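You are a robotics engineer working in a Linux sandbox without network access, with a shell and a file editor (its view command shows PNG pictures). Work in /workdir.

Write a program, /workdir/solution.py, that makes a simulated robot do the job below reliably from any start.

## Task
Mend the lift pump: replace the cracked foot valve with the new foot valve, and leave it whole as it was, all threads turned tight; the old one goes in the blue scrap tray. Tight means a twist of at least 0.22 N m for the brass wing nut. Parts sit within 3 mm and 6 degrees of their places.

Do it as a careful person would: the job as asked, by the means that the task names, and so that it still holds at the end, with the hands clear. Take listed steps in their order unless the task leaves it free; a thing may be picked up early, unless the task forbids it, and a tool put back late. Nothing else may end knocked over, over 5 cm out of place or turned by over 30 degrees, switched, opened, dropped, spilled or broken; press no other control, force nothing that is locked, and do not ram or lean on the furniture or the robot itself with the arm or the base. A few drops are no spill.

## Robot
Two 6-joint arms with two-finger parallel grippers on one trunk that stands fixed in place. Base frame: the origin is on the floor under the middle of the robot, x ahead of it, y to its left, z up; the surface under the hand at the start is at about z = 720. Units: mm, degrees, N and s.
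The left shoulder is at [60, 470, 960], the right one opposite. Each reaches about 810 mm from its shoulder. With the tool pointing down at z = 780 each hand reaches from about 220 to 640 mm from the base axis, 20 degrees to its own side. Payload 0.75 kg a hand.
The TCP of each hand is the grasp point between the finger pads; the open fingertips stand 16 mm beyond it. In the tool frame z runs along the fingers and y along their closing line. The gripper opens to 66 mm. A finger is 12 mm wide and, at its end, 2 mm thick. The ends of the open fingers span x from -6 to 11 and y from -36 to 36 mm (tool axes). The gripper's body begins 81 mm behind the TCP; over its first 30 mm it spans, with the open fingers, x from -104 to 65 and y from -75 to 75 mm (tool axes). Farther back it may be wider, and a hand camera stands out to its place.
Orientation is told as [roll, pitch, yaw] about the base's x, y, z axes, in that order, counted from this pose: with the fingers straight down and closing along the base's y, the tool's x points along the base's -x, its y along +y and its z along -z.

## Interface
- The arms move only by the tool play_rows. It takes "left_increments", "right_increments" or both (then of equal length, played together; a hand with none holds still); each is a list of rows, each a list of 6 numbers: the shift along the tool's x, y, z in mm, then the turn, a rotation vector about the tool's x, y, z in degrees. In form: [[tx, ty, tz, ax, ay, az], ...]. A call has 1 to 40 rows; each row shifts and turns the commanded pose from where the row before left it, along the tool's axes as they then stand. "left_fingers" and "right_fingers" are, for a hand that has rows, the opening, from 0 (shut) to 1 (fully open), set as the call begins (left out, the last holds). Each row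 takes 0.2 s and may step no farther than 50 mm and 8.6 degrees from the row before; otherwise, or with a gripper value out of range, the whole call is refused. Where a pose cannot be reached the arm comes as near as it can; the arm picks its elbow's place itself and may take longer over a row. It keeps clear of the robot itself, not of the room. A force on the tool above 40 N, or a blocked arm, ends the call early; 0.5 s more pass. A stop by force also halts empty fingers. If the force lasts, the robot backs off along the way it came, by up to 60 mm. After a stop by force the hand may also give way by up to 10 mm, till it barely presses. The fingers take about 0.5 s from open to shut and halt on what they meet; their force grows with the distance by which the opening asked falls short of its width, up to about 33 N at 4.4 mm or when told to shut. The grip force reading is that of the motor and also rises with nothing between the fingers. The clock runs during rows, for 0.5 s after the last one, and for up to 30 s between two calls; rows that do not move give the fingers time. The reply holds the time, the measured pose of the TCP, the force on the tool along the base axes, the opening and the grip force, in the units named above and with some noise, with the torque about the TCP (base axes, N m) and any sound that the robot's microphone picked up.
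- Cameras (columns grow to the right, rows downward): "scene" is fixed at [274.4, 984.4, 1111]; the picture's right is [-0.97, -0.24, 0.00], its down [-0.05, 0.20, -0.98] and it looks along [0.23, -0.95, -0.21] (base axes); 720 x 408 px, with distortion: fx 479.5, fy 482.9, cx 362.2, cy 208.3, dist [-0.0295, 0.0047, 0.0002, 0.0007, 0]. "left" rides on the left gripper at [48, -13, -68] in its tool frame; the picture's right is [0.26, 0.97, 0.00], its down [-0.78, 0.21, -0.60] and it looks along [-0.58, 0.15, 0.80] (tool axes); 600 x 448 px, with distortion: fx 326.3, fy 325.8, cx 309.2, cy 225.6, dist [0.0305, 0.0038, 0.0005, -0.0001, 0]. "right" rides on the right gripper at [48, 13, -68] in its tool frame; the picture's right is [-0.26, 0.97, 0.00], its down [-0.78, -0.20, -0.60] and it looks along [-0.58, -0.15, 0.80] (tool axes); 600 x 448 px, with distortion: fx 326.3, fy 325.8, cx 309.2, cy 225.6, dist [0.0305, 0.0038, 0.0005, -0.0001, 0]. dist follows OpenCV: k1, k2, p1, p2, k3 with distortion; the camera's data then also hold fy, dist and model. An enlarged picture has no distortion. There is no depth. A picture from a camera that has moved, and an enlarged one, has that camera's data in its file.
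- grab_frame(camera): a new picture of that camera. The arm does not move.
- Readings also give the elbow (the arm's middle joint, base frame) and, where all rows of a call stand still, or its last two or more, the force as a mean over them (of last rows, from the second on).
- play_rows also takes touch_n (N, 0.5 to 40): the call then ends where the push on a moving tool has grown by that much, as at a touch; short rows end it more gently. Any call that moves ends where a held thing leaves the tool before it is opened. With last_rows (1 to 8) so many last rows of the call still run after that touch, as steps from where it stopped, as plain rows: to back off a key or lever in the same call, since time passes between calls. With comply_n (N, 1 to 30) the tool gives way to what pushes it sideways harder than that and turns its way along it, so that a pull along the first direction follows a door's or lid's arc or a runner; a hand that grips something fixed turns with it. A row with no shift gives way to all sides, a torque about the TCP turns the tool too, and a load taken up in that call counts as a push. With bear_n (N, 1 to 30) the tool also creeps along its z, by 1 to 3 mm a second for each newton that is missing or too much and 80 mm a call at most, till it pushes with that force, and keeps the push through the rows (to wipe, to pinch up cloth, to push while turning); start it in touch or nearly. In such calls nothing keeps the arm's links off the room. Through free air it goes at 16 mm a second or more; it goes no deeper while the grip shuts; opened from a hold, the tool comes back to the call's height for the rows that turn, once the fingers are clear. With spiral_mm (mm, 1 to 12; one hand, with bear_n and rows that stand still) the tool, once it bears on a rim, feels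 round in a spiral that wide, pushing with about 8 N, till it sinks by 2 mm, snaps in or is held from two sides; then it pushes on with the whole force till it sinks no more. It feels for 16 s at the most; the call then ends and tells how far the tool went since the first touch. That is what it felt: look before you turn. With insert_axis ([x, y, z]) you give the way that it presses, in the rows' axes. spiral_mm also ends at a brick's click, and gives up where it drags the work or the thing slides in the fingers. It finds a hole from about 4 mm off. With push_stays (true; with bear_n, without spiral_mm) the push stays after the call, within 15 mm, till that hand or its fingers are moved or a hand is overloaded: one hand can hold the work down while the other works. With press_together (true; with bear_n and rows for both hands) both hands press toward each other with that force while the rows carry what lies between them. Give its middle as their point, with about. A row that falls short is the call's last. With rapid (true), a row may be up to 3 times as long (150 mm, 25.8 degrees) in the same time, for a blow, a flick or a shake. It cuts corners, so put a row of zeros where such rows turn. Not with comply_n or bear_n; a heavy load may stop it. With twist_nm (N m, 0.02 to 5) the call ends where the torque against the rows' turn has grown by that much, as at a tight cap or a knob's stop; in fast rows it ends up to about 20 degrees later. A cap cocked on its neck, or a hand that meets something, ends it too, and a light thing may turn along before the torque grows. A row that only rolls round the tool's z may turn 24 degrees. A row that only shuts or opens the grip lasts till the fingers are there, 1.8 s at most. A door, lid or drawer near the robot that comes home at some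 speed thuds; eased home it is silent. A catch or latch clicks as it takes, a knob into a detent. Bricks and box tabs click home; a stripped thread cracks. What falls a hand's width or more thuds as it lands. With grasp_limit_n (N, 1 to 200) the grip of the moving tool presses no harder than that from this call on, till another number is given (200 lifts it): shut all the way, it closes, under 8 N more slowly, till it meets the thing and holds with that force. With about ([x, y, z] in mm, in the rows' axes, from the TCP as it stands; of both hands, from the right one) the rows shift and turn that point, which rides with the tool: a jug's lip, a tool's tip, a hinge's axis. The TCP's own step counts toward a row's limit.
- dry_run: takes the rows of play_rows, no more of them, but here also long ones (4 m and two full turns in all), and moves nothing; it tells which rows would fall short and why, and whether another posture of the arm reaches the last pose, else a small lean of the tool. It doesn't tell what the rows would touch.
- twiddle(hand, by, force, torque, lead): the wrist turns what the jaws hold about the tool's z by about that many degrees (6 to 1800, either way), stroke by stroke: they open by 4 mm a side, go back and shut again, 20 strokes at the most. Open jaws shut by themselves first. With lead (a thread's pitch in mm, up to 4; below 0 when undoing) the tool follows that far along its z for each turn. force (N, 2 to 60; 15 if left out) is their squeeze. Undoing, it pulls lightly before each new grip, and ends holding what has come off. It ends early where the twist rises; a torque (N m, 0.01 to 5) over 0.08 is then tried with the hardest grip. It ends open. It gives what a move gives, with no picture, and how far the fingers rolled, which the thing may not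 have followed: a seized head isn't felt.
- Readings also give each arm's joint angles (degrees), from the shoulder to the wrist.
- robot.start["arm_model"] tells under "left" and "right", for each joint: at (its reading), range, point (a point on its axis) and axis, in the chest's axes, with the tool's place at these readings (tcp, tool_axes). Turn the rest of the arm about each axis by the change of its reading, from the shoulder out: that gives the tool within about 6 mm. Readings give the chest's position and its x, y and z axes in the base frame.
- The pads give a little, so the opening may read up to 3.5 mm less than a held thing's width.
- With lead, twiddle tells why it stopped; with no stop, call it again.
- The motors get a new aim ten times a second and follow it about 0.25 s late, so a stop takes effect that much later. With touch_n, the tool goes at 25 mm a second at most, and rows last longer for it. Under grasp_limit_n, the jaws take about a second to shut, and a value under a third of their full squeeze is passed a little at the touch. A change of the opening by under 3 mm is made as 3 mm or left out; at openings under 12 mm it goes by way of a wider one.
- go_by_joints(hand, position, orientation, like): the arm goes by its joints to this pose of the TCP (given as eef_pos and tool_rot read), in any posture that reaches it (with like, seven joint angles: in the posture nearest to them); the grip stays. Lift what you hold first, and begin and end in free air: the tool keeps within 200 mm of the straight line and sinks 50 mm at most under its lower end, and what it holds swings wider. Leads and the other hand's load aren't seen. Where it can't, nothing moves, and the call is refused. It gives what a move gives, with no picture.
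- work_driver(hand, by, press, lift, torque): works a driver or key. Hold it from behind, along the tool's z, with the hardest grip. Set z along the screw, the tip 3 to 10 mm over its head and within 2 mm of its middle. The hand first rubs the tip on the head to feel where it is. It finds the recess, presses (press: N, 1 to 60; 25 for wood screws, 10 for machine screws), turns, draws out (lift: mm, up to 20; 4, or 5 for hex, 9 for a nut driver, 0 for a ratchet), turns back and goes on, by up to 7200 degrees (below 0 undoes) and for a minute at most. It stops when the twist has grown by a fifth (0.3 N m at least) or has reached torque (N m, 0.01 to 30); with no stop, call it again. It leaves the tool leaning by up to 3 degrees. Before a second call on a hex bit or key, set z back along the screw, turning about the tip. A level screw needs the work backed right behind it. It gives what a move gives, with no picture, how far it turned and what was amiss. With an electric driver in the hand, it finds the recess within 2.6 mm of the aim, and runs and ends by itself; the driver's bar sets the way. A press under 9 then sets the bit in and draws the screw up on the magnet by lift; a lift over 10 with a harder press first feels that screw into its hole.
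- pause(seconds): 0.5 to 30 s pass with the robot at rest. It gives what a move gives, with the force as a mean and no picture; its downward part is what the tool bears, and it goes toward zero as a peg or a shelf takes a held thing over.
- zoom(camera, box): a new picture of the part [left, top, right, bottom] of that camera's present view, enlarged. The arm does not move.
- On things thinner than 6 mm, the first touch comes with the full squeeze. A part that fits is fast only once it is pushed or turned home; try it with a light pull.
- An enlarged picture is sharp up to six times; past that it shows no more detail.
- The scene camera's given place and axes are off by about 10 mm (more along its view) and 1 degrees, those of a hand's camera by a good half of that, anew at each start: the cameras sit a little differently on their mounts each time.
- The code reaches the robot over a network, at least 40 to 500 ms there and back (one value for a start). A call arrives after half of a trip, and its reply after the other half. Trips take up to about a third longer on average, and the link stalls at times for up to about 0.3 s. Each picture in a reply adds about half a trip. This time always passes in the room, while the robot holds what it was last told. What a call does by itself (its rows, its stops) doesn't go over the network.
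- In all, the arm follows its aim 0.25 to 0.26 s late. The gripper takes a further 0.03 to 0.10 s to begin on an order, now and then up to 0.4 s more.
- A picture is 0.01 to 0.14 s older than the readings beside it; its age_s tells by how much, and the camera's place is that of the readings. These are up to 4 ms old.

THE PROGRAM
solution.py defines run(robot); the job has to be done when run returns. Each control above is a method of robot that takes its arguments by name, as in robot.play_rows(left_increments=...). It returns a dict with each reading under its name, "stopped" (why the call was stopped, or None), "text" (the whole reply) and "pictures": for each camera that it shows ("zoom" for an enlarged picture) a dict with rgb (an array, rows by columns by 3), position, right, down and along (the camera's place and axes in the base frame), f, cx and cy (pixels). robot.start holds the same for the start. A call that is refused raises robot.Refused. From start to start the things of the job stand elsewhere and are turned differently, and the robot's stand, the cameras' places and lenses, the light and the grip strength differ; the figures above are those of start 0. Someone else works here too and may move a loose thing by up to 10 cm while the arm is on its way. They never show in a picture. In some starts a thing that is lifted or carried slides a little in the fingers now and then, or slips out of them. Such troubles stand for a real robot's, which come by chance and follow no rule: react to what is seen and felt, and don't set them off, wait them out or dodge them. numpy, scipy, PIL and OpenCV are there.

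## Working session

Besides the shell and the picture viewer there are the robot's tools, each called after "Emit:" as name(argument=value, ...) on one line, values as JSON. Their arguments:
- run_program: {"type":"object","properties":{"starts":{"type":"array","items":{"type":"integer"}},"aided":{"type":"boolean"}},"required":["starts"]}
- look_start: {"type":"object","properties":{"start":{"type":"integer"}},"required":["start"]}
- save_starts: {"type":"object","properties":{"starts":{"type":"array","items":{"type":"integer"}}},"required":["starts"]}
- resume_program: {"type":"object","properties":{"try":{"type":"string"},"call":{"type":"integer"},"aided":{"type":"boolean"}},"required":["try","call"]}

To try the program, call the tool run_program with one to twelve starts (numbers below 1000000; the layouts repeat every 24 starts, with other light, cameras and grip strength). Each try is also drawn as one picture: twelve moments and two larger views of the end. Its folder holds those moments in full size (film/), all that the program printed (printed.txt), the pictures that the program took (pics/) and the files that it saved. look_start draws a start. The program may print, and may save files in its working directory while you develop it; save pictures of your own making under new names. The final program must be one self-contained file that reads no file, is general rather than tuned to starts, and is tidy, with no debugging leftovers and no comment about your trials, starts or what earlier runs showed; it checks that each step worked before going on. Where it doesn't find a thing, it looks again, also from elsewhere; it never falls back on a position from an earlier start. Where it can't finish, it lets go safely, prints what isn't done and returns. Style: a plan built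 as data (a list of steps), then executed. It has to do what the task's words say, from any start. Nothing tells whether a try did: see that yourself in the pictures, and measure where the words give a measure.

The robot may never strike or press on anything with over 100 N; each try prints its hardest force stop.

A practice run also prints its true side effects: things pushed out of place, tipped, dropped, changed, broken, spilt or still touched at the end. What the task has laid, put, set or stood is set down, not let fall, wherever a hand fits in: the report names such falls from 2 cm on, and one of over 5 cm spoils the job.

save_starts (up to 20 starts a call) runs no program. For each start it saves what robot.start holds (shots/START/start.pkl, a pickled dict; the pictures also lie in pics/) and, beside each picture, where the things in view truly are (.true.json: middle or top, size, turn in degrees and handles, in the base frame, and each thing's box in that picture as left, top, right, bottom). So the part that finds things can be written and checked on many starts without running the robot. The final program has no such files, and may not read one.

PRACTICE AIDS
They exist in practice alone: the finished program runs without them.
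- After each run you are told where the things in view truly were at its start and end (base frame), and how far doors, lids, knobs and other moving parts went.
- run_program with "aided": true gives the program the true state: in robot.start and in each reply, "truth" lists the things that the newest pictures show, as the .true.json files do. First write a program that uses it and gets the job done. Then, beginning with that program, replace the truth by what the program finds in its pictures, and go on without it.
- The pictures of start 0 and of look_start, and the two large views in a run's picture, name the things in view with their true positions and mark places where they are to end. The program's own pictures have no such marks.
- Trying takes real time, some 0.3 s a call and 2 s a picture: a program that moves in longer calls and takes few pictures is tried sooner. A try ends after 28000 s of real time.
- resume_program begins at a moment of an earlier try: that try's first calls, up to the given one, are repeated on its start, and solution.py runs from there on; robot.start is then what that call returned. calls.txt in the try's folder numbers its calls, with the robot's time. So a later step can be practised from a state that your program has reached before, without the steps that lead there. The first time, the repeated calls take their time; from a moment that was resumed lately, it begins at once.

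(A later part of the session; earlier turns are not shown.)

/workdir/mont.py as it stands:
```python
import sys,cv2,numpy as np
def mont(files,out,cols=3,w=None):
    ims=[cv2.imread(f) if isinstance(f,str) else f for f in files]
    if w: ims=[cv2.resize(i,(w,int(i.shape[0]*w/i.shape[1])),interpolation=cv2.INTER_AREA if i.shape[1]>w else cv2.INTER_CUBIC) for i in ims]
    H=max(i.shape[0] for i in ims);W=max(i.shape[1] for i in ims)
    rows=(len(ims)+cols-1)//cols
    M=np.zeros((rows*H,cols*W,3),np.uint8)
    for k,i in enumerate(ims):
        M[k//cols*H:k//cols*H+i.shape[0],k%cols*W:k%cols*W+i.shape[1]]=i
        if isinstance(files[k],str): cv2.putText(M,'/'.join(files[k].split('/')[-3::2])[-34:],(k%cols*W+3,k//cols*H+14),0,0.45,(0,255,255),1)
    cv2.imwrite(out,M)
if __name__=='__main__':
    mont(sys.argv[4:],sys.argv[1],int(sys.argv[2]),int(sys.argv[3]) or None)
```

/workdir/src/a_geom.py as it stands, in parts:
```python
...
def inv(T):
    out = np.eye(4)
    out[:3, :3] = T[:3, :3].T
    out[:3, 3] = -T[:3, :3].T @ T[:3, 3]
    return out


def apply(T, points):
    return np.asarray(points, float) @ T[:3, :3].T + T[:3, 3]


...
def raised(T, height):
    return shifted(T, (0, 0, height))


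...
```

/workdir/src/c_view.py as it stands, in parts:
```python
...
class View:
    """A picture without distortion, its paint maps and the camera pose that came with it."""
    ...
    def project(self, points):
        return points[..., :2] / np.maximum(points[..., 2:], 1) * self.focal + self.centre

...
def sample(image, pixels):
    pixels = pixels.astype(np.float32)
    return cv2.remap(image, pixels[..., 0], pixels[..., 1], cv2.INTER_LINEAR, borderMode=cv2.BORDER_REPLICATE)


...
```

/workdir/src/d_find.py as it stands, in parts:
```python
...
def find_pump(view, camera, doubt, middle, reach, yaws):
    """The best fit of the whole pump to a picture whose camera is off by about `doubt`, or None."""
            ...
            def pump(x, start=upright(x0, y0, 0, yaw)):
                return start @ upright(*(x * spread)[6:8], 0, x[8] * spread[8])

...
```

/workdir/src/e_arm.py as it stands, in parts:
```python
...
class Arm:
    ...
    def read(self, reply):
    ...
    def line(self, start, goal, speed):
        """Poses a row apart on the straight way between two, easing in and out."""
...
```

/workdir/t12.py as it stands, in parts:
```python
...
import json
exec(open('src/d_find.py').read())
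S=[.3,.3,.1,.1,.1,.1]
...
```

```bash
cd /workdir && cat dev.py hooks.py sm.sh lg.sh
```

```text
# development helpers: logging proxy, overlays
import pickle, os, sys, time
OUT=open('log.txt','w') if os.getcwd()!='/workdir' else sys.stdout
def log(*a):
    print(*[np.round(x,2) if isinstance(x,(np.ndarray,float,np.floating)) else x for x in a],file=OUT,flush=True)
np.set_printoptions(suppress=True,linewidth=200,precision=2)
class Proxy:
    def __init__(s,robot): s.pump=None; s.r=robot; s.start=robot.start; s.Refused=robot.Refused; s.n=0; s.truth={}; s.calls=[]; s.see(robot.start)
    def see(s,r):
        for t in r.get('truth') or []:
            if 'centre' in t: s.truth.setdefault(t['name'],[]).append(t)
    def __getattr__(s,name):
        def f(**k):
            r=getattr(s.r,name)(**k); s.n+=1; s.truth={} if r.get('truth') else s.truth; s.see(r)

            extra=[l for l in r['text'].split('\n') if not l.startswith(('left_','right_','chest','clock','left joints','right joints','taken'))]
            if extra and name!='zoom': log(f'   [{s.n}] {name}:',' | '.join(extra))
            return r
        return f
def draw(fit,s=1):
    l=fit.outline; im=cv2.resize(l.view.rgb[...,::-1],None,fx=s,fy=s,interpolation=cv2.INTER_CUBIC)
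    for u,ok in zip(l.view.project(l.placed(fit.bodies)),fit.hits):
        cv2.circle(im,tuple(np.round(((u+.5)*s-.5)*16).astype(int)),12,(255,255,0) if ok else (255,0,255),-1,cv2.LINE_AA,4)
    return im
def wire(view,bodies,s=2,im=None):
    if im is None: im=cv2.resize(view.rgb[...,::-1],None,fx=s,fy=s,interpolation=cv2.INTER_CUBIC)
    for hulls,T in bodies:
        o=inv(T)[:3,3]
        for h in hulls:
            a,b=h.points[h.outline(o).T]
            if not len(a) or h.paint==DARK: continue
            P=np.vstack([p+(q-p)*np.linspace(0,1,2+int(np.linalg.norm(q-p)*1.0))[:,None] for p,q in zip(a,b)])
            C=apply(T,P);d=np.linalg.norm(C,axis=1);k=cast(bodies,C/d[:,None])[0]>d-0.7
            for u in view.project(C[k&(C[:,2]>10)]):
                if abs(u).max()<3000: cv2.circle(im,tuple(np.round(((u+.5)*s-.5)*16).astype(int)),8,(255,255,0),-1,cv2.LINE_AA,4)
    return im
def szoom(robot,P,half,name,cam=None):
    c=cam or robot.start['pictures']['scene'];d=np.array(P)-c['position'];z=d@c['along'];u=c['cx']+c['f']*(d@c['right'])/z;v=c['cy']+c['f']*(d@c['down'])/z;h=half*c['f']/z
    r=robot.zoom(camera='scene',box=[int(max(0,u-h*1.76)),int(max(0,v-h)),int(min(720,u+h*1.76)),int(min(408,v+h))])
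    cv2.imwrite(f'z{robot.n:04d}_{name}.png',r['pictures']['zoom']['rgb'][...,::-1]);return r

# ---- dev hooks
import traceback
PUMP=[None]
def truth_now(job,only=None,near=None):
    r=job.arm.robot
    for n,ts in r.truth.items():
        for t in ts:
            if r.pump is None and n=='pump head': r.pump=upright(*t['centre'][:2],720,t['yaw']+90)
    if r.pump is None: return
    for n,ts in r.truth.items():
        if any(w in n for w in only or ('pump','valve','wing','tray')):
            for t in ts:
                p=apply(inv(r.pump),t['centre'])
                if near is None or len(ts)==1 or norm(p[:2]-near[:2,3])<60: log('        truth',n,p[:2],'z',np.array(t['foot_top_z'])-720,'yaw',wrap(t['yaw']+90-yaw_of(r.pump)),'tilt',t['tilt'])
_play=Arm.play
def play(a,aims,opening=None,**o):
    s=_play(a,aims,opening,**o);T=a.tool;who='<'.join(f.name for f in traceback.extract_stack()[-5:-1][::-1] if f.name not in('follow','play','run','attempt','<module>'))
    log(f'[{a.robot.n}] t={a.reply["clock"]:.0f}',who,'tips',apply(T,(0,0,16)),'yaw',round(yaw_of(T)),'q6',round(a.q[5]),'lean',round(lean_of(T),1),'lag',a.aim-a.q,'F',np.round(a.reading('ft_force')).astype(int),'Tz',a.reading('wrist_torque')[2],'w',a.opening,*([s] if s else []))
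    return s
Arm.play=play
_fit=Bench.fit
def fit_(b,*a,**k):
    f=_fit(b,*a,**k);b._fits.append(f);return f
_look=Bench.look
def look(b,loose,error=4.0,guesses=({},),shot=None,eye=None):
    shot=shot or b.arm.picture();cal=b.arm.calibration;x0=cal.camera(shot[1]);b._fits=[]
    who=traceback.extract_stack()[-2].name;b.arm.robot.looks=getattr(b.arm.robot,'__dict__').get('looks',0)+1
    if RECORD and (who!='sight_nut' or b.arm.robot.looks%4==0):
        v=shot[0];names={id(globals()[k]):k for k in ('SEATED','SHIFTED','ON_ROD','SLIDING','ON_TABLE','RIDING','HANGING','IN_HAND') if k in globals()}
        pickle.dump(dict(bench=_plain(b),arm=_plain(b.arm),png=cv2.imencode('.png',v.rgb)[1],focal=v.focal,centre=v.centre,q=shot[1],loose={k:names.get(id(s),s) for k,s in loose.items()},error=error,guesses=guesses,eye=eye,who=who,truth=b.arm.robot.truth,pump=b.arm.robot.pump),open(f'look{b.arm.robot.n:04d}_{b.arm.robot.looks}.pkl','wb'))
    t=time.process_time()
    seen=_look(b,loose,error,guesses,shot,eye);fits=b._fits;b._fits=[]
    first=max(fits[:len(guesses)],key=lambda f:f.merit(f.own[f.names[0]]));n=b.arm.robot.n;who=traceback.extract_stack()[-2].name
    log(f'[{n}] LOOK',who,seen,'cam',six(inv(x0)@cal.camera(shot[1])),{m:first.count(i) for i,m in enumerate(first.names)},f'{time.process_time()-t:.1f}s')
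    for m in list(loose)[:2 if b.riders(HAND) else 1]:
        if m in seen: log('       ',m,np.r_[b.where(m)[:3,3],yaw_of(b.where(m))],'tilt',b.where(m)[:2,2]*57.3,*(['hold',b.places[m][:3,3],b.places[m][:2,2]*57.3] if b.carriers.get(m)==HAND else []))
    if loose: truth_now(b,[kind_of(m) for m in [list(loose)[0],*b.riders(list(loose)[0])]],b.where(list(loose)[0]) if list(loose)[0] in b.places else None)
    tag=f'{n:04d}_{(list(loose) or ["base"])[0].replace(" ","")}'
    cv2.imwrite(f'f{tag}.jpg',draw(first),[1,88])
    return seen
Bench.fit,Bench.look=fit_,look
def _plain(o):
    if isinstance(o,Proxy): return ('@robot',)
    if type(o).__name__ in ('Bench','Arm','Chain','Calibration','Job'): return ('@obj',type(o).__name__,{k:_plain(v) for k,v in o.__dict__.items() if not(k=='arm' and type(o).__name__=='Bench')})
    if isinstance(o,dict): return {k:_plain(v) for k,v in o.items() if k!='pictures'}
    return o
def _live(o,robot):
    if isinstance(o,tuple) and len(o) and isinstance(o[0],str) and o[0]=='@robot': return robot
    if isinstance(o,tuple) and len(o) and isinstance(o[0],str) and o[0]=='@obj':
        x=object.__new__(globals()[o[1]]);x.__dict__.update({k:_live(v,robot) for k,v in o[2].items()});return x
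    if isinstance(o,dict): return {k:_live(v,robot) for k,v in o.items()}
    return o
def ckpt(job,name):
    r=job.arm.robot
    pickle.dump((_plain(job),r.n,r.start['pictures']['scene'],r.pump),open(f'ck_{name}.pkl','wb'));log('CKPT',name,'call',r.n)
def restore(robot,path):
    d,n,scene,pump=pickle.load(open(path,'rb'));robot=Proxy(robot);robot.n=n;robot.pump=pump
    robot.start=dict(robot.start);robot.start['pictures']={**(robot.start.get('pictures') or {}),'scene':scene}
    job=_live(d,robot);job.bench.arm=job.arm
    return job
def peek(job,P,half,name):
    return szoom(job.arm.robot,apply(inv(job.arm.calibration.stand()),P),half,name)
def peek_hand(job,half,name,up=80):
    r=job.arm.robot;v=View(r.start['pictures']['scene']);T=job.arm.tool
    if not hasattr(job,'_fix'):
        f=find_pump(v,raised(v.given,-720),[10,10,12,1,1,1],(500,0),550,range(0,360,45));job._fix=inv(f.pump)@f.camera@inv(v.given)
    P=apply(inv(job._fix),T[:3,3]+[0,0,up]);z=View(szoom(r,P,half,name)['pictures']['zoom']);C=inv(job._fix@z.given)
    pickle.dump(dict(rgb=z.rgb,focal=z.focal,centre=z.centre,C=C,tool=T,opening=job.arm.opening),open(f'hand{r.n:04d}.pkl','wb'))
def dev_run(robot,path=None,first=0,last=99,tries=4):
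    t0=time.time()
    job=restore(robot,path) if path else Job(start_looking(Proxy(robot)))
    for i,(words,step,*things) in list(enumerate(PLAN))[first:last+1]:
        ckpt(job,i);log('=====',i,words,f'real {time.time()-t0:.0f}')
        for k in range(tries):
            try:
                if k: job.recover(trouble)
                step(job,*things);break
            except Exception as e:
                trouble=e;log('TROUBLE',i,repr(e));log(traceback.format_exc());print('trouble',i,e);ckpt(job,f'fail{i}_{k}')
                try: peek(job,job.arm.tool[:3,3]*[1,1,0]+[0,0,110],170,'trouble')
                except Exception: pass
                if not isinstance(e,Trouble): return job
        else: print('failed',i,words);return job
    ckpt(job,i+1);log(f'real {time.time()-t0:.0f}');print('done');return job
RECORD=True
#!/bin/bash
# summary of a run
for d in $(ls -d runs/$1_* | sort -V); do echo "== $d $(grep ===== $d/log.txt | tail -1) $(grep -c . $d/calls.txt) calls"; grep "TROUBLE\|heard\|left the tool;\|went since" $d/log.txt | grep -v "heard: pop$\|heard: snap$\|^\[" | cut -c1-150; done
#!/bin/bash
# usage: lg.sh rundir [from] [to] : compact log
awk -v a=${2:-0} -v b=${3:-99999} 'match($0,/^ *\[[0-9]+\]/){s=substr($0,RSTART,RLENGTH);gsub(/[^0-9]/,"",s);n=s+0} n>=a&&n<=b' runs/$1*/log.txt | sed -E 's/ +/ /g; s/\[ /[/g; s/ \]/]/g; s/<dev_run//; s/'"'"'//g' | cut -c1-${W:-200}
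```

```bash
cd /workdir && ls shots/0 shots/0/pics | head -20; python - <<'E'
import json,glob,numpy as np,pickle
np.set_printoptions(suppress=True,precision=0,linewidth=200)
t=json.load(open(glob.glob('shots/0/pics/*scene.true.json')[0]))
for x in (t if isinstance(t,list) else t.get('things',t)): print({k:v for k,v in x.items() if k!='box'})
s=pickle.load(open('shots/0/start.pkl','rb'))
print(s['arm_model']['left']['range'], s['arm_model']['left']['at'])
E
cat tr.py; ls runs | tail -15; du -sh runs
```

```text
shots/0:
pics
start.pkl

shots/0/pics:
000_left.json
000_left.png
000_left.true.json
000_right.json
000_right.png
000_right.true.json
000_scene.json
000_scene.png
000_scene.true.json
{'name': 'new foot valve', 'centre': [396.0, 290.0, 732.0], 'size': [54.0, 54.0, 23.0], 'yaw': -60.0, 'tilt': 0, 'foot_top_z': [720.0, 743.0]}
{'name': 'pump barrel', 'centre': [532.0, 280.0, 810.0], 'size': [56.0, 103.0, 100.0], 'yaw': -90.0, 'tilt': 0, 'foot_top_z': [760.0, 860.0]}
{'name': 'pump plunger', 'centre': [555.0, 280.0, 844.0], 'size': [45.0, 45.0, 131.0], 'yaw': -90.0, 'tilt': 0, 'foot_top_z': [779.0, 910.0]}
{'name': 'pump head', 'centre': [555.0, 280.0, 872.0], 'size': [130.0, 58.0, 24.0], 'yaw': -90.0, 'tilt': 0, 'foot_top_z': [860.0, 884.0]}
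{'name': 'brass wing nut', 'centre': [555.0, 332.0, 884.0], 'size': [44.0, 19.0, 25.0], 'yaw': -90.0, 'tilt': 0, 'foot_top_z': [872.0, 897.0]}
{'name': 'brass wing nut', 'centre': [555.0, 228.0, 884.0], 'size': [44.0, 19.0, 25.0], 'yaw': -90.0, 'tilt': 0, 'foot_top_z': [872.0, 897.0]}
{'name': 'red pump knob', 'centre': [555.0, 280.0, 913.0], 'size': [36.0, 36.0, 37.0], 'yaw': -90.0, 'tilt': 0, 'foot_top_z': [894.0, 931.0]}
{'name': 'brass bush', 'centre': [375.0, -546.0, 731.0], 'size': [32.0, 32.0, 23.0], 'yaw': -90.0, 'tilt': 0, 'foot_top_z': [720.0, 743.0]}
{'name': 'brass bush', 'centre': [445.0, -540.0, 731.0], 'size': [32.0, 32.0, 23.0], 'yaw': -90.0, 'tilt': 0, 'foot_top_z': [720.0, 743.0]}
{'name': 'pale roller', 'centre': [570.0, -547.0, 793.0], 'size': [48.0, 48.0, 132.0], 'yaw': -90.0, 'tilt': 0, 'foot_top_z': [727.0, 859.0]}
{'name': 'brass bush', 'centre': [375.0, -614.0, 731.0], 'size': [32.0, 32.0, 23.0], 'yaw': -90.0, 'tilt': 0, 'foot_top_z': [720.0, 743.0]}
{'name': 'brass bush', 'centre': [445.0, -608.0, 731.0], 'size': [32.0, 32.0, 23.0], 'yaw': -90.0, 'tilt': 0, 'foot_top_z': [720.0, 743.0]}
{'name': 'pale roller', 'centre': [570.0, -625.0, 793.0], 'size': [48.0, 48.0, 132.0], 'yaw': -90.0, 'tilt': 0, 'foot_top_z': [727.0, 859.0]}
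{'name': 'brass bush', 'centre': [445.0, -676.0, 731.0], 'size': [32.0, 32.0, 23.0], 'yaw': -90.0, 'tilt': 0, 'foot_top_z': [720.0, 743.0]}
{'name': 'brass bush', 'centre': [375.0, -682.0, 731.0], 'size': [32.0, 32.0, 23.0], 'yaw': -90.0, 'tilt': 0, 'foot_top_z': [720.0, 743.0]}
{'name': 'roller holder', 'centre': [570.0, -625.0, 734.0], 'size': [230.0, 70.0, 28.0], 'yaw': -90.0, 'tilt': 0, 'foot_top_z': [720.0, 748.0]}
[[-175.0, 175.0], [-104.0, 70.0], [0.0, 0.0], [2.0, 178.0], [-175.0, 175.0], [-105.0, 126.0], [-175.0, 175.0]] [18.1, -5.51, 0.01, 80.44, -0.01, 106.31, 18.07]
# truth history of loose things from look records
import sys,glob,pickle,re,numpy as np
src=open('solution.py').read()
for d in sys.argv[1:]:
    last={}
    for f in sorted(glob.glob(d+'/look*.pkl'),key=lambda f:int(f.split('_')[-1][:-4])):
        r=pickle.load(open(f,'rb'));P=r['pump']
        if P is None: continue
        held=[k for k,v in r['bench'][2]['carriers'].items() if v=='hand']
        for n,ts in r['truth'].items():
            if not any(w in n for w in('knob','valve','tray','barrel')): continue
            t=ts[0];p=(np.linalg.inv(P)@np.r_[t['centre'],1])[:2];s=np.r_[p,t['foot_top_z'][0]-720,t['tilt']]
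            mine=any(h.split()[-1] in n for h in held)
            if n in last and not mine and not last[n][1] and np.abs(s-last[n][0]).max()>5: print(d[-10:],f.split('/')[-1],r['who'],n,last[n][0].round(),'->',s.round(),'since',last[n][2],'held',held)
            last[n]=(s,mine,f.split('/')[-1])
025_start1
025_start2
025_start3
026_start1
026_start10
026_start11
026_start12
026_start13
026_start14
026_start3
026_start4
026_start5
026_start6
026_start8
026_start9
2.0G	runs
```

```bash
cd /workdir && python mont.py v/m.png 2 720 shots/0/pics/000_scene.png shots/7/pics/000_scene.png shots/7/pics/000_right.png shots/3/pics/000_left.png && grep -h "set_down<park" runs/026_start{1,3,4,5,6}/log.txt | grep "^\[[0-9]*\] t=[0-9]* feel" | cut -c1-120
```

```text
[31] t=62 feel<set_down<park tips [-138.62 -114.43   17.62] yaw -80 q6 -39 lean 1.0 lag [-0.04  0.95  0.32  0.37 -0.74 -
[154] t=278 feel<set_down<park tips [-36.44 177.7    5.46] yaw 71 q6 65 lean 0.9 lag [ 0.26  0.56 -0.09 -0.57 -0.91  0.3
[262] t=455 feel<set_down<park tips [ -37.02 -180.31    5.  ] yaw 35 q6 73 lean 0.9 lag [ 0.28  0.19  0.12  0.31 -0.76  
[280] t=488 feel<set_down<park tips [-184.85  202.63   83.86] yaw 125 q6 113 lean 0.3 lag [-0.22  1.07  0.27 -0.9  -0.86
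[32] t=76 feel<set_down<park tips [-56.68 177.64  17.53] yaw -35 q6 -32 lean 0.7 lag [-0.32  1.14  0.59  0.27 -1.17 -0.2
[166] t=342 feel<set_down<park tips [ -53.01 -177.47    3.52] yaw 26 q6 74 lean 0.1 lag [-0.13  0.23 -0.22  0.77 -0.58 -
[272] t=546 feel<set_down<park tips [-136.07  -99.75    9.35] yaw -4 q6 46 lean 0.4 lag [-0.27  0.66 -0.55  1.24 -0.84 -
[291] t=588 feel<set_down<park tips [-159.17  255.37   83.49] yaw 140 q6 123 lean 1.4 lag [-0.62  0.76  0.56 -0.39 -0.82
[38] t=84 feel<set_down<park tips [-141.36  119.44   18.96] yaw 101 q6 111 lean 0.6 lag [ 0.2   0.78  0.72 -0.96 -1.09  
[176] t=334 feel<set_down<park tips [-38.99 173.18   7.36] yaw 72 q6 74 lean 0.4 lag [ 0.05  0.5  -0.41 -0.75 -0.32  0.2
[289] t=524 feel<set_down<park tips [-136.   -119.85   11.28] yaw -1 q6 41 lean 0.3 lag [-0.11  0.57 -0.09 -0.11 -0.62 -
[306] t=556 feel<set_down<park tips [-182.06  256.58   85.35] yaw 126 q6 112 lean 1.3 lag [-0.15  1.22  0.23 -1.66 -1.26
[32] t=63 feel<set_down<park tips [-139.39 -120.97   17.61] yaw -84 q6 -44 lean 1.3 lag [ 0.15  0.94  0.51 -0.07 -0.76  
[153] t=267 feel<set_down<park tips [-37.37 169.12   6.36] yaw 64 q6 58 lean 1.0 lag [-0.01  0.42 -0.01 -0.88 -1.22  0.4
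[258] t=436 feel<set_down<park tips [ -35.43 -180.31    4.45] yaw 36 q6 71 lean 1.0 lag [-0.18  0.11  0.3  -0.03 -1.17  
[276] t=468 feel<set_down<park tips [-181.25  195.41   82.32] yaw 125 q6 112 lean 0.3 lag [-0.2   0.91  0.6  -1.24 -1.15
[35] t=79 feel<set_down<park tips [-139.91 -121.88   20.09] yaw -80 q6 -39 lean 0.4 lag [ 0.12  0.83  0.37  0.45 -1.42 -
[172] t=349 feel<set_down<park tips [-35.79 172.69   6.75] yaw 66 q6 59 lean 1.6 lag [-0.06  0.38 -0.29 -0.52 -0.75 -0.4
[276] t=553 feel<set_down<park tips [ -36.4  -180.62    7.52] yaw 32 q6 68 lean 1.4 lag [-0.35 -0.44  0.92  0.21 -1.42  
[294] t=591 feel<set_down<park tips [-181.18  217.62   84.5 ] yaw 125 q6 106 lean 0.9 lag [-0.7   0.71  0.32 -1.02 -0.86
```

View /workdir/v/m.png

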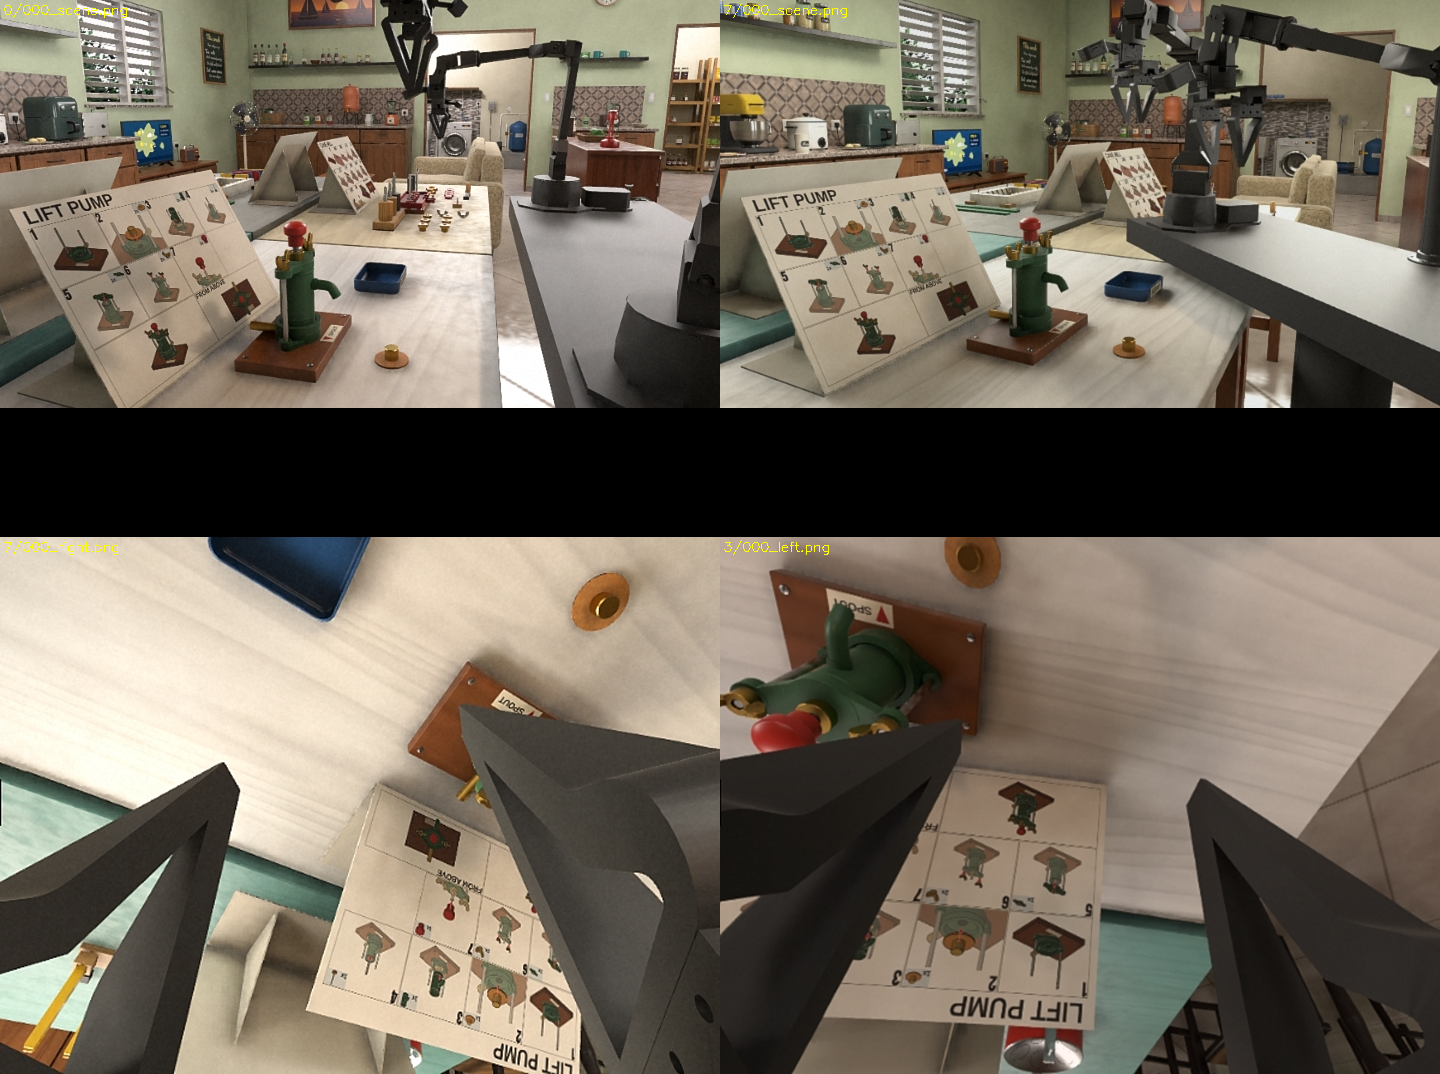

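```bash
cd /workdir && cat > y1.py <<'E'
exec(''.join(open(f).read() for f in ['src/a_geom.py','src/b_model.py','src/c_view.py','src/d_find.py']))
import pickle,json
ims=[]
for n in (0,1,2,3,4,5,7,8):
    s=pickle.load(open(f'shots/{n}/start.pkl','rb'));v=View(s['pictures']['scene'])
    f=find_pump(v,raised(v.given,-720),[10,10,12,1,1,1],(500,0),550,range(0,360,45))
    C=inv(f.pump)@f.camera
    y,x=np.meshgrid(np.arange(560,-560,-2.5),np.arange(400,-460,-2.5))
    px=v.project(apply(inv(C),np.stack([x,y,0*x],-1)))
    im=sample(v.rgb,px)[...,::-1].copy()
    for g in range(-400,401,100):
        r=int((400-g)/2.5);cv2.line(im,(0,r),(im.shape[1],r),(255,0,0) if g else (0,0,255),1)
    for g in range(-500,501,100):
        c=int((560-g)/2.5);cv2.line(im,(c,0),(c,im.shape[0]),(255,0,0) if g else (0,0,255),1)
    cv2.putText(im,f'{n} {f.pump[0,3]:.0f},{f.pump[1,3]:.0f}',(5,20),0,.6,(0,255,255),2);ims.append(im)
cv2.imwrite('v/m.png',np.vstack([np.hstack(ims[:4]),np.hstack(ims[4:])]))
E
python y1.py
```

```text
(no output)
```

View /workdir/v/m.png

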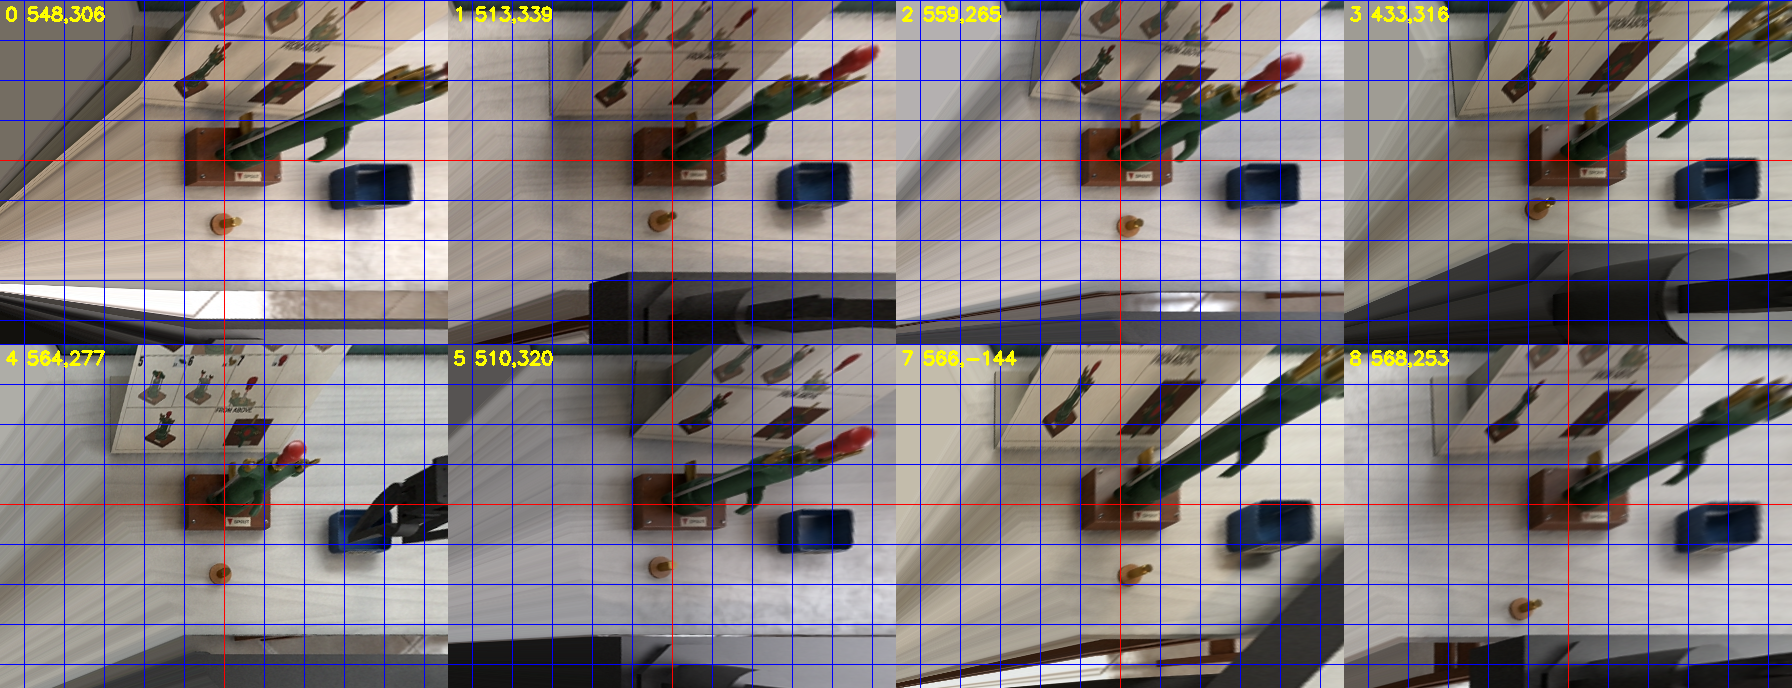

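```bash
cd /workdir && cat > y1.py <<'E'
exec(''.join(open(f).read() for f in ['src/a_geom.py','src/b_model.py','src/c_view.py','src/d_find.py']))
import pickle,json
ims=[]
for n in range(24):
    s=pickle.load(open(f'shots/{n}/start.pkl','rb'));v=View(s['pictures']['scene'])
    f=find_pump(v,raised(v.given,-720),[10,10,12,1,1,1],(500,0),550,range(0,360,45))
    C=inv(f.pump)@f.camera
    y,x=np.meshgrid(np.arange(420,-320,-2.),np.arange(250,0,-2.))
    px=v.project(apply(inv(C),np.stack([x,y,0*x],-1)))
    im=sample(v.rgb,px)[...,::-1].copy()
    r=int((250-100)/2);cv2.line(im,(0,r),(im.shape[1],r),(0,0,255),1)
    for g in range(-300,401,100):
        c=int((420-g)/2);cv2.line(im,(c,r),(c,r+10),(255,0,0) if g else (0,0,255),1)
    cv2.putText(im,f'{n}',(5,20),0,.6,(0,255,255),2);ims.append(im)
cv2.imwrite('v/m.png',np.vstack([np.hstack(ims[k:k+4]) for k in range(0,24,4)]))
E
python y1.py
```

```text
(no output)
```

View /workdir/v/m.png

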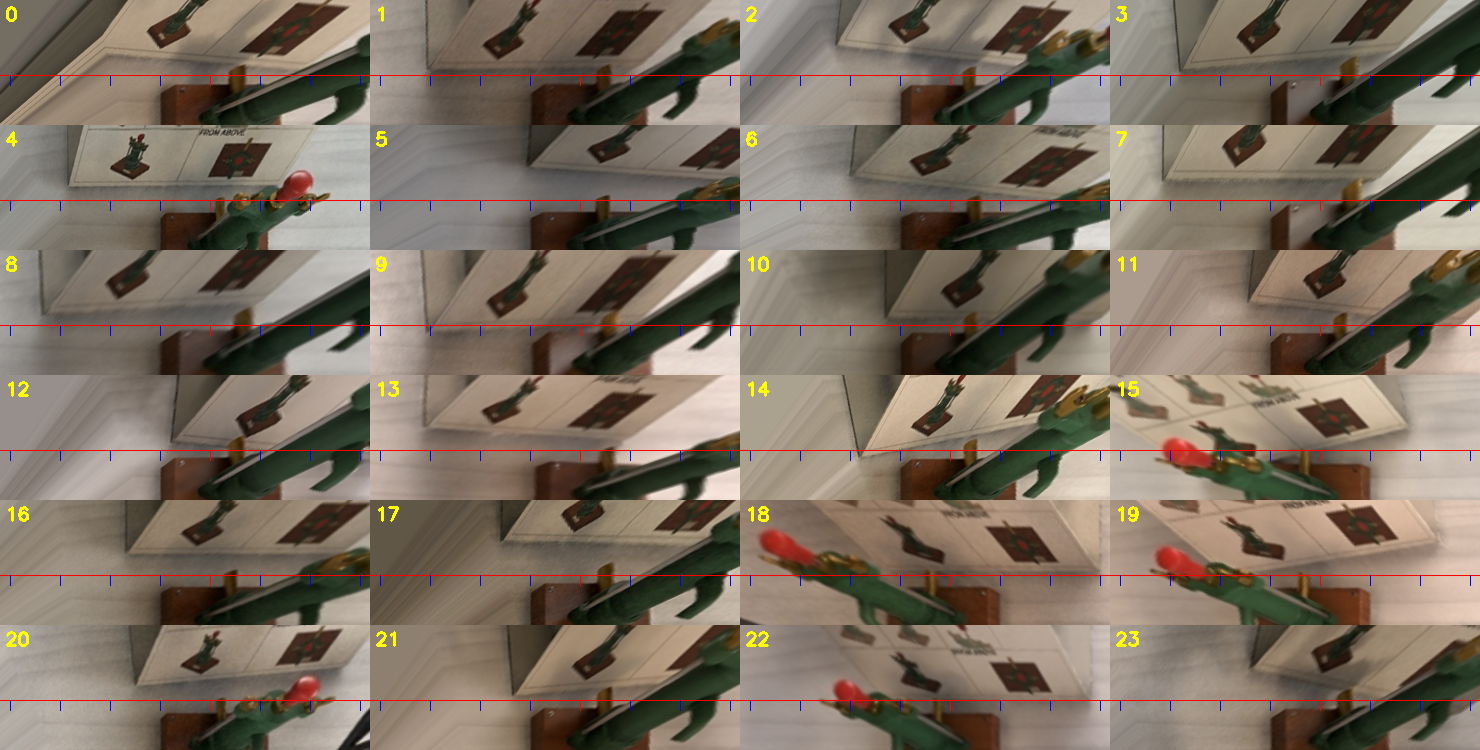

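```bash
cd /workdir && for k in knob "left nut" "right nut" "new valve" "old valve" barrel tray; do echo "== $k"; grep -h "LOOK \(sight\|spot\) " runs/026_start*/log.txt | grep "{'$k'" | grep -v "'head', 'b\|'barrel', 'base'\]" | sed -E "s/.*\{'$k': \(([0-9]+), ([0-9]+)\).*/\1 \2/" | awk '{printf "%.2f\n",$2/($1+5)}' | sort -n | tr '\n' ' ' | cut -c1-330; echo; done; grep "LOOK.*{'knob'" runs/026_start14/log.txt | cut -c1-170 | sed -n 4,14p; grep -A3 "LOOK spot.*right nut" runs/026_start3/log.txt | cut -c1-170 | tail -12
```

```text
== knob
0.00 0.30 0.32 0.32 0.33 0.33 0.33 0.34 0.35 0.35 0.35 0.35 0.35 0.36 0.36 0.36 0.36 0.36 0.36 0.36 0.36 0.36 0.36 0.37 0.37 0.37 0.37 0.37 0.38 0.38 0.38 0.38 0.38 0.38 0.39 0.39 0.39 0.39 0.40 0.50 0.51 0.52 0.52 0.54 0.54 0.55 0.55 0.56 0.56 0.57 0.57 0.57 0.58 0.58 0.58 0.59 0.61 0.61 0.62 0.72 0.72 0.74 0.75 0.76 0.77 0.79 

== left nut
0.56 0.58 0.59 0.62 0.63 0.63 0.64 0.65 0.67 0.68 0.69 0.69 0.70 0.70 0.70 0.71 0.72 0.72 0.73 0.73 0.73 0.73 0.74 0.74 0.74 0.74 0.74 0.74 0.75 0.75 0.76 0.76 0.76 0.77 0.77 0.78 0.78 0.79 0.83 

== right nut
0.00 0.50 0.56 0.61 0.62 0.63 0.64 0.67 0.67 0.68 0.68 0.68 0.70 0.70 0.71 0.71 0.71 0.72 0.72 0.72 0.73 0.73 0.73 0.73 0.73 0.73 0.73 0.74 0.75 0.75 0.75 0.76 0.77 0.77 0.78 0.78 0.80 0.80 0.81 0.84 

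== new valve
0.00 0.66 0.67 0.71 0.73 0.73 0.75 0.75 0.81 0.81 0.82 0.82 0.82 0.82 0.83 0.85 0.85 0.85 0.85 0.86 0.86 0.87 0.87 0.87 0.88 0.88 0.88 0.88 0.88 0.88 0.89 0.89 0.89 0.90 0.90 0.91 0.91 0.91 0.91 0.91 0.91 0.91 0.92 0.92 0.92 0.93 0.93 0.94 0.94 0.94 0.94 0.94 

== old valve
0.51 0.52 0.56 0.59 0.59 0.59 0.59 0.59 0.61 0.62 0.64 0.64 0.66 0.68 0.69 0.70 0.70 0.71 0.73 0.73 0.73 0.73 0.73 0.74 0.76 0.76 0.76 0.77 0.77 0.79 0.80 0.80 0.81 0.82 0.82 0.84 

== barrel
0.74 0.77 0.77 0.78 0.79 0.81 0.84 0.85 0.85 0.85 0.85 0.85 0.86 0.86 0.86 0.88 0.89 0.91 

== tray
0.36 0.43 0.46 0.46 0.50 0.50 0.51 0.52 0.52 0.54 0.55 0.55 0.55 0.57 0.57 0.58 0.58 0.59 0.60 0.60 0.60 0.60 0.61 0.63 0.63 0.66 0.78 0.85 0.87 0.87 0.90 0.91 0.92 0.93 0.94 0.94 0.95 0.95 

[31] LOOK check_hold ['knob', 'base'] cam [-0.47 -1.17 -0.44  0.12  0.07 -0.19] {'knob': (96, 86), 'base': (119, 114)} 0.1s
[37] LOOK sight ['knob', 'base'] cam [0.27 0.01 0.32 0.05 0.04 0.02] {'knob': (85, 73), 'base': (140, 138)} 0.1s
[651] LOOK sight ['base'] cam [-0.28 -0.29  0.07  0.08  0.08 -0.07] {'knob': (80, 0), 'base': (146, 141)} 0.1s
[653] LOOK spot ['knob', 'base'] cam [-0.23  0.36 -0.06 -0.02  0.04  0.07] {'knob': (40, 26), 'base': (271, 230)} 0.1s
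[655] LOOK sight ['base'] cam [-0.04  0.01 -0.18  0.05 -0.01  0.02] {'knob': (79, 30), 'base': (123, 121)} 0.1s
[655] LOOK spot ['base'] cam [-0.11  0.08 -0.26  0.04  0.   -0.01] {'knob': (79, 30), 'base': (124, 121)} 0.1s
[657] LOOK spot ['knob', 'base'] cam [ 0.02  0.13  0.38 -0.03 -0.08 -0.  ] {'knob': (40, 26), 'base': (241, 208)} 0.1s
[659] LOOK sight ['base'] cam [ 0.07 -0.2  -0.21  0.03  0.06 -0.01] {'knob': (80, 30), 'base': (120, 119)} 0.1s
[659] LOOK spot ['base'] cam [-0.07  0.09 -0.23  0.05 -0.   -0.  ] {'knob': (76, 30), 'base': (117, 116)} 0.1s
[661] LOOK spot ['knob', 'base'] cam [ 0.02  0.04  0.35 -0.08 -0.03  0.02] {'knob': (37, 21), 'base': (248, 207)} 0.1s
[663] LOOK sight ['base'] cam [-0.   -0.18 -0.18  0.03  0.03 -0.03] {'knob': (82, 33), 'base': (112, 111)} 0.1s
[468] LOOK spot ['right nut', 'base'] cam [-0.13  0.31  0.13  0.15  0.07 -0.03] {'right nut': (36, 33), 'base': (166, 127)} 0.4s
        right nut [-218.07 -118.      0.     82.97] tilt [0. 0.]
        truth brass wing nut [-218. -117.] z [ 0. 25.] yaw 84.0 tilt 0
[469] t=960 move<travel<close_in tips [-216.69 -116.59   49.69] yaw 173 q6 -142 lean 15.9 lag [ 0.2  -0.29  0.57  1.14 -0.02 -0.74] F [ 0 -2  3] Tz 0.0 w 48.6
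--
[491] LOOK spot ['base'] cam [ 0.07 -0.09 -0.3  -0.02  0.01  0.01] {'right nut': (13, 10), 'base': (222, 192)} 0.5s
[492] t=1012 move<travel<watch tips [ 16.39  84.91 210.94] yaw 60 q6 74 lean 1.0 lag [-0.06  0.46  0.37 -0.56  0.1   0.36] F [ 1 -1  5] Tz 0.04 w 48.6
[493] LOOK spot ['right nut', 'base'] cam [-0.4   0.42 -0.44  0.15  0.03 -0.05] {'right nut': (27, 16), 'base': (112, 107)} 0.9s
        right nut [ 76.98 192.8    0.    -3.33] tilt [0. 0.]
        truth brass wing nut [ 72. 190.] z [-6. 23.] yaw -48.0 tilt 120
TROUBLE 12 Trouble('the hand has no room at the right nut')
```

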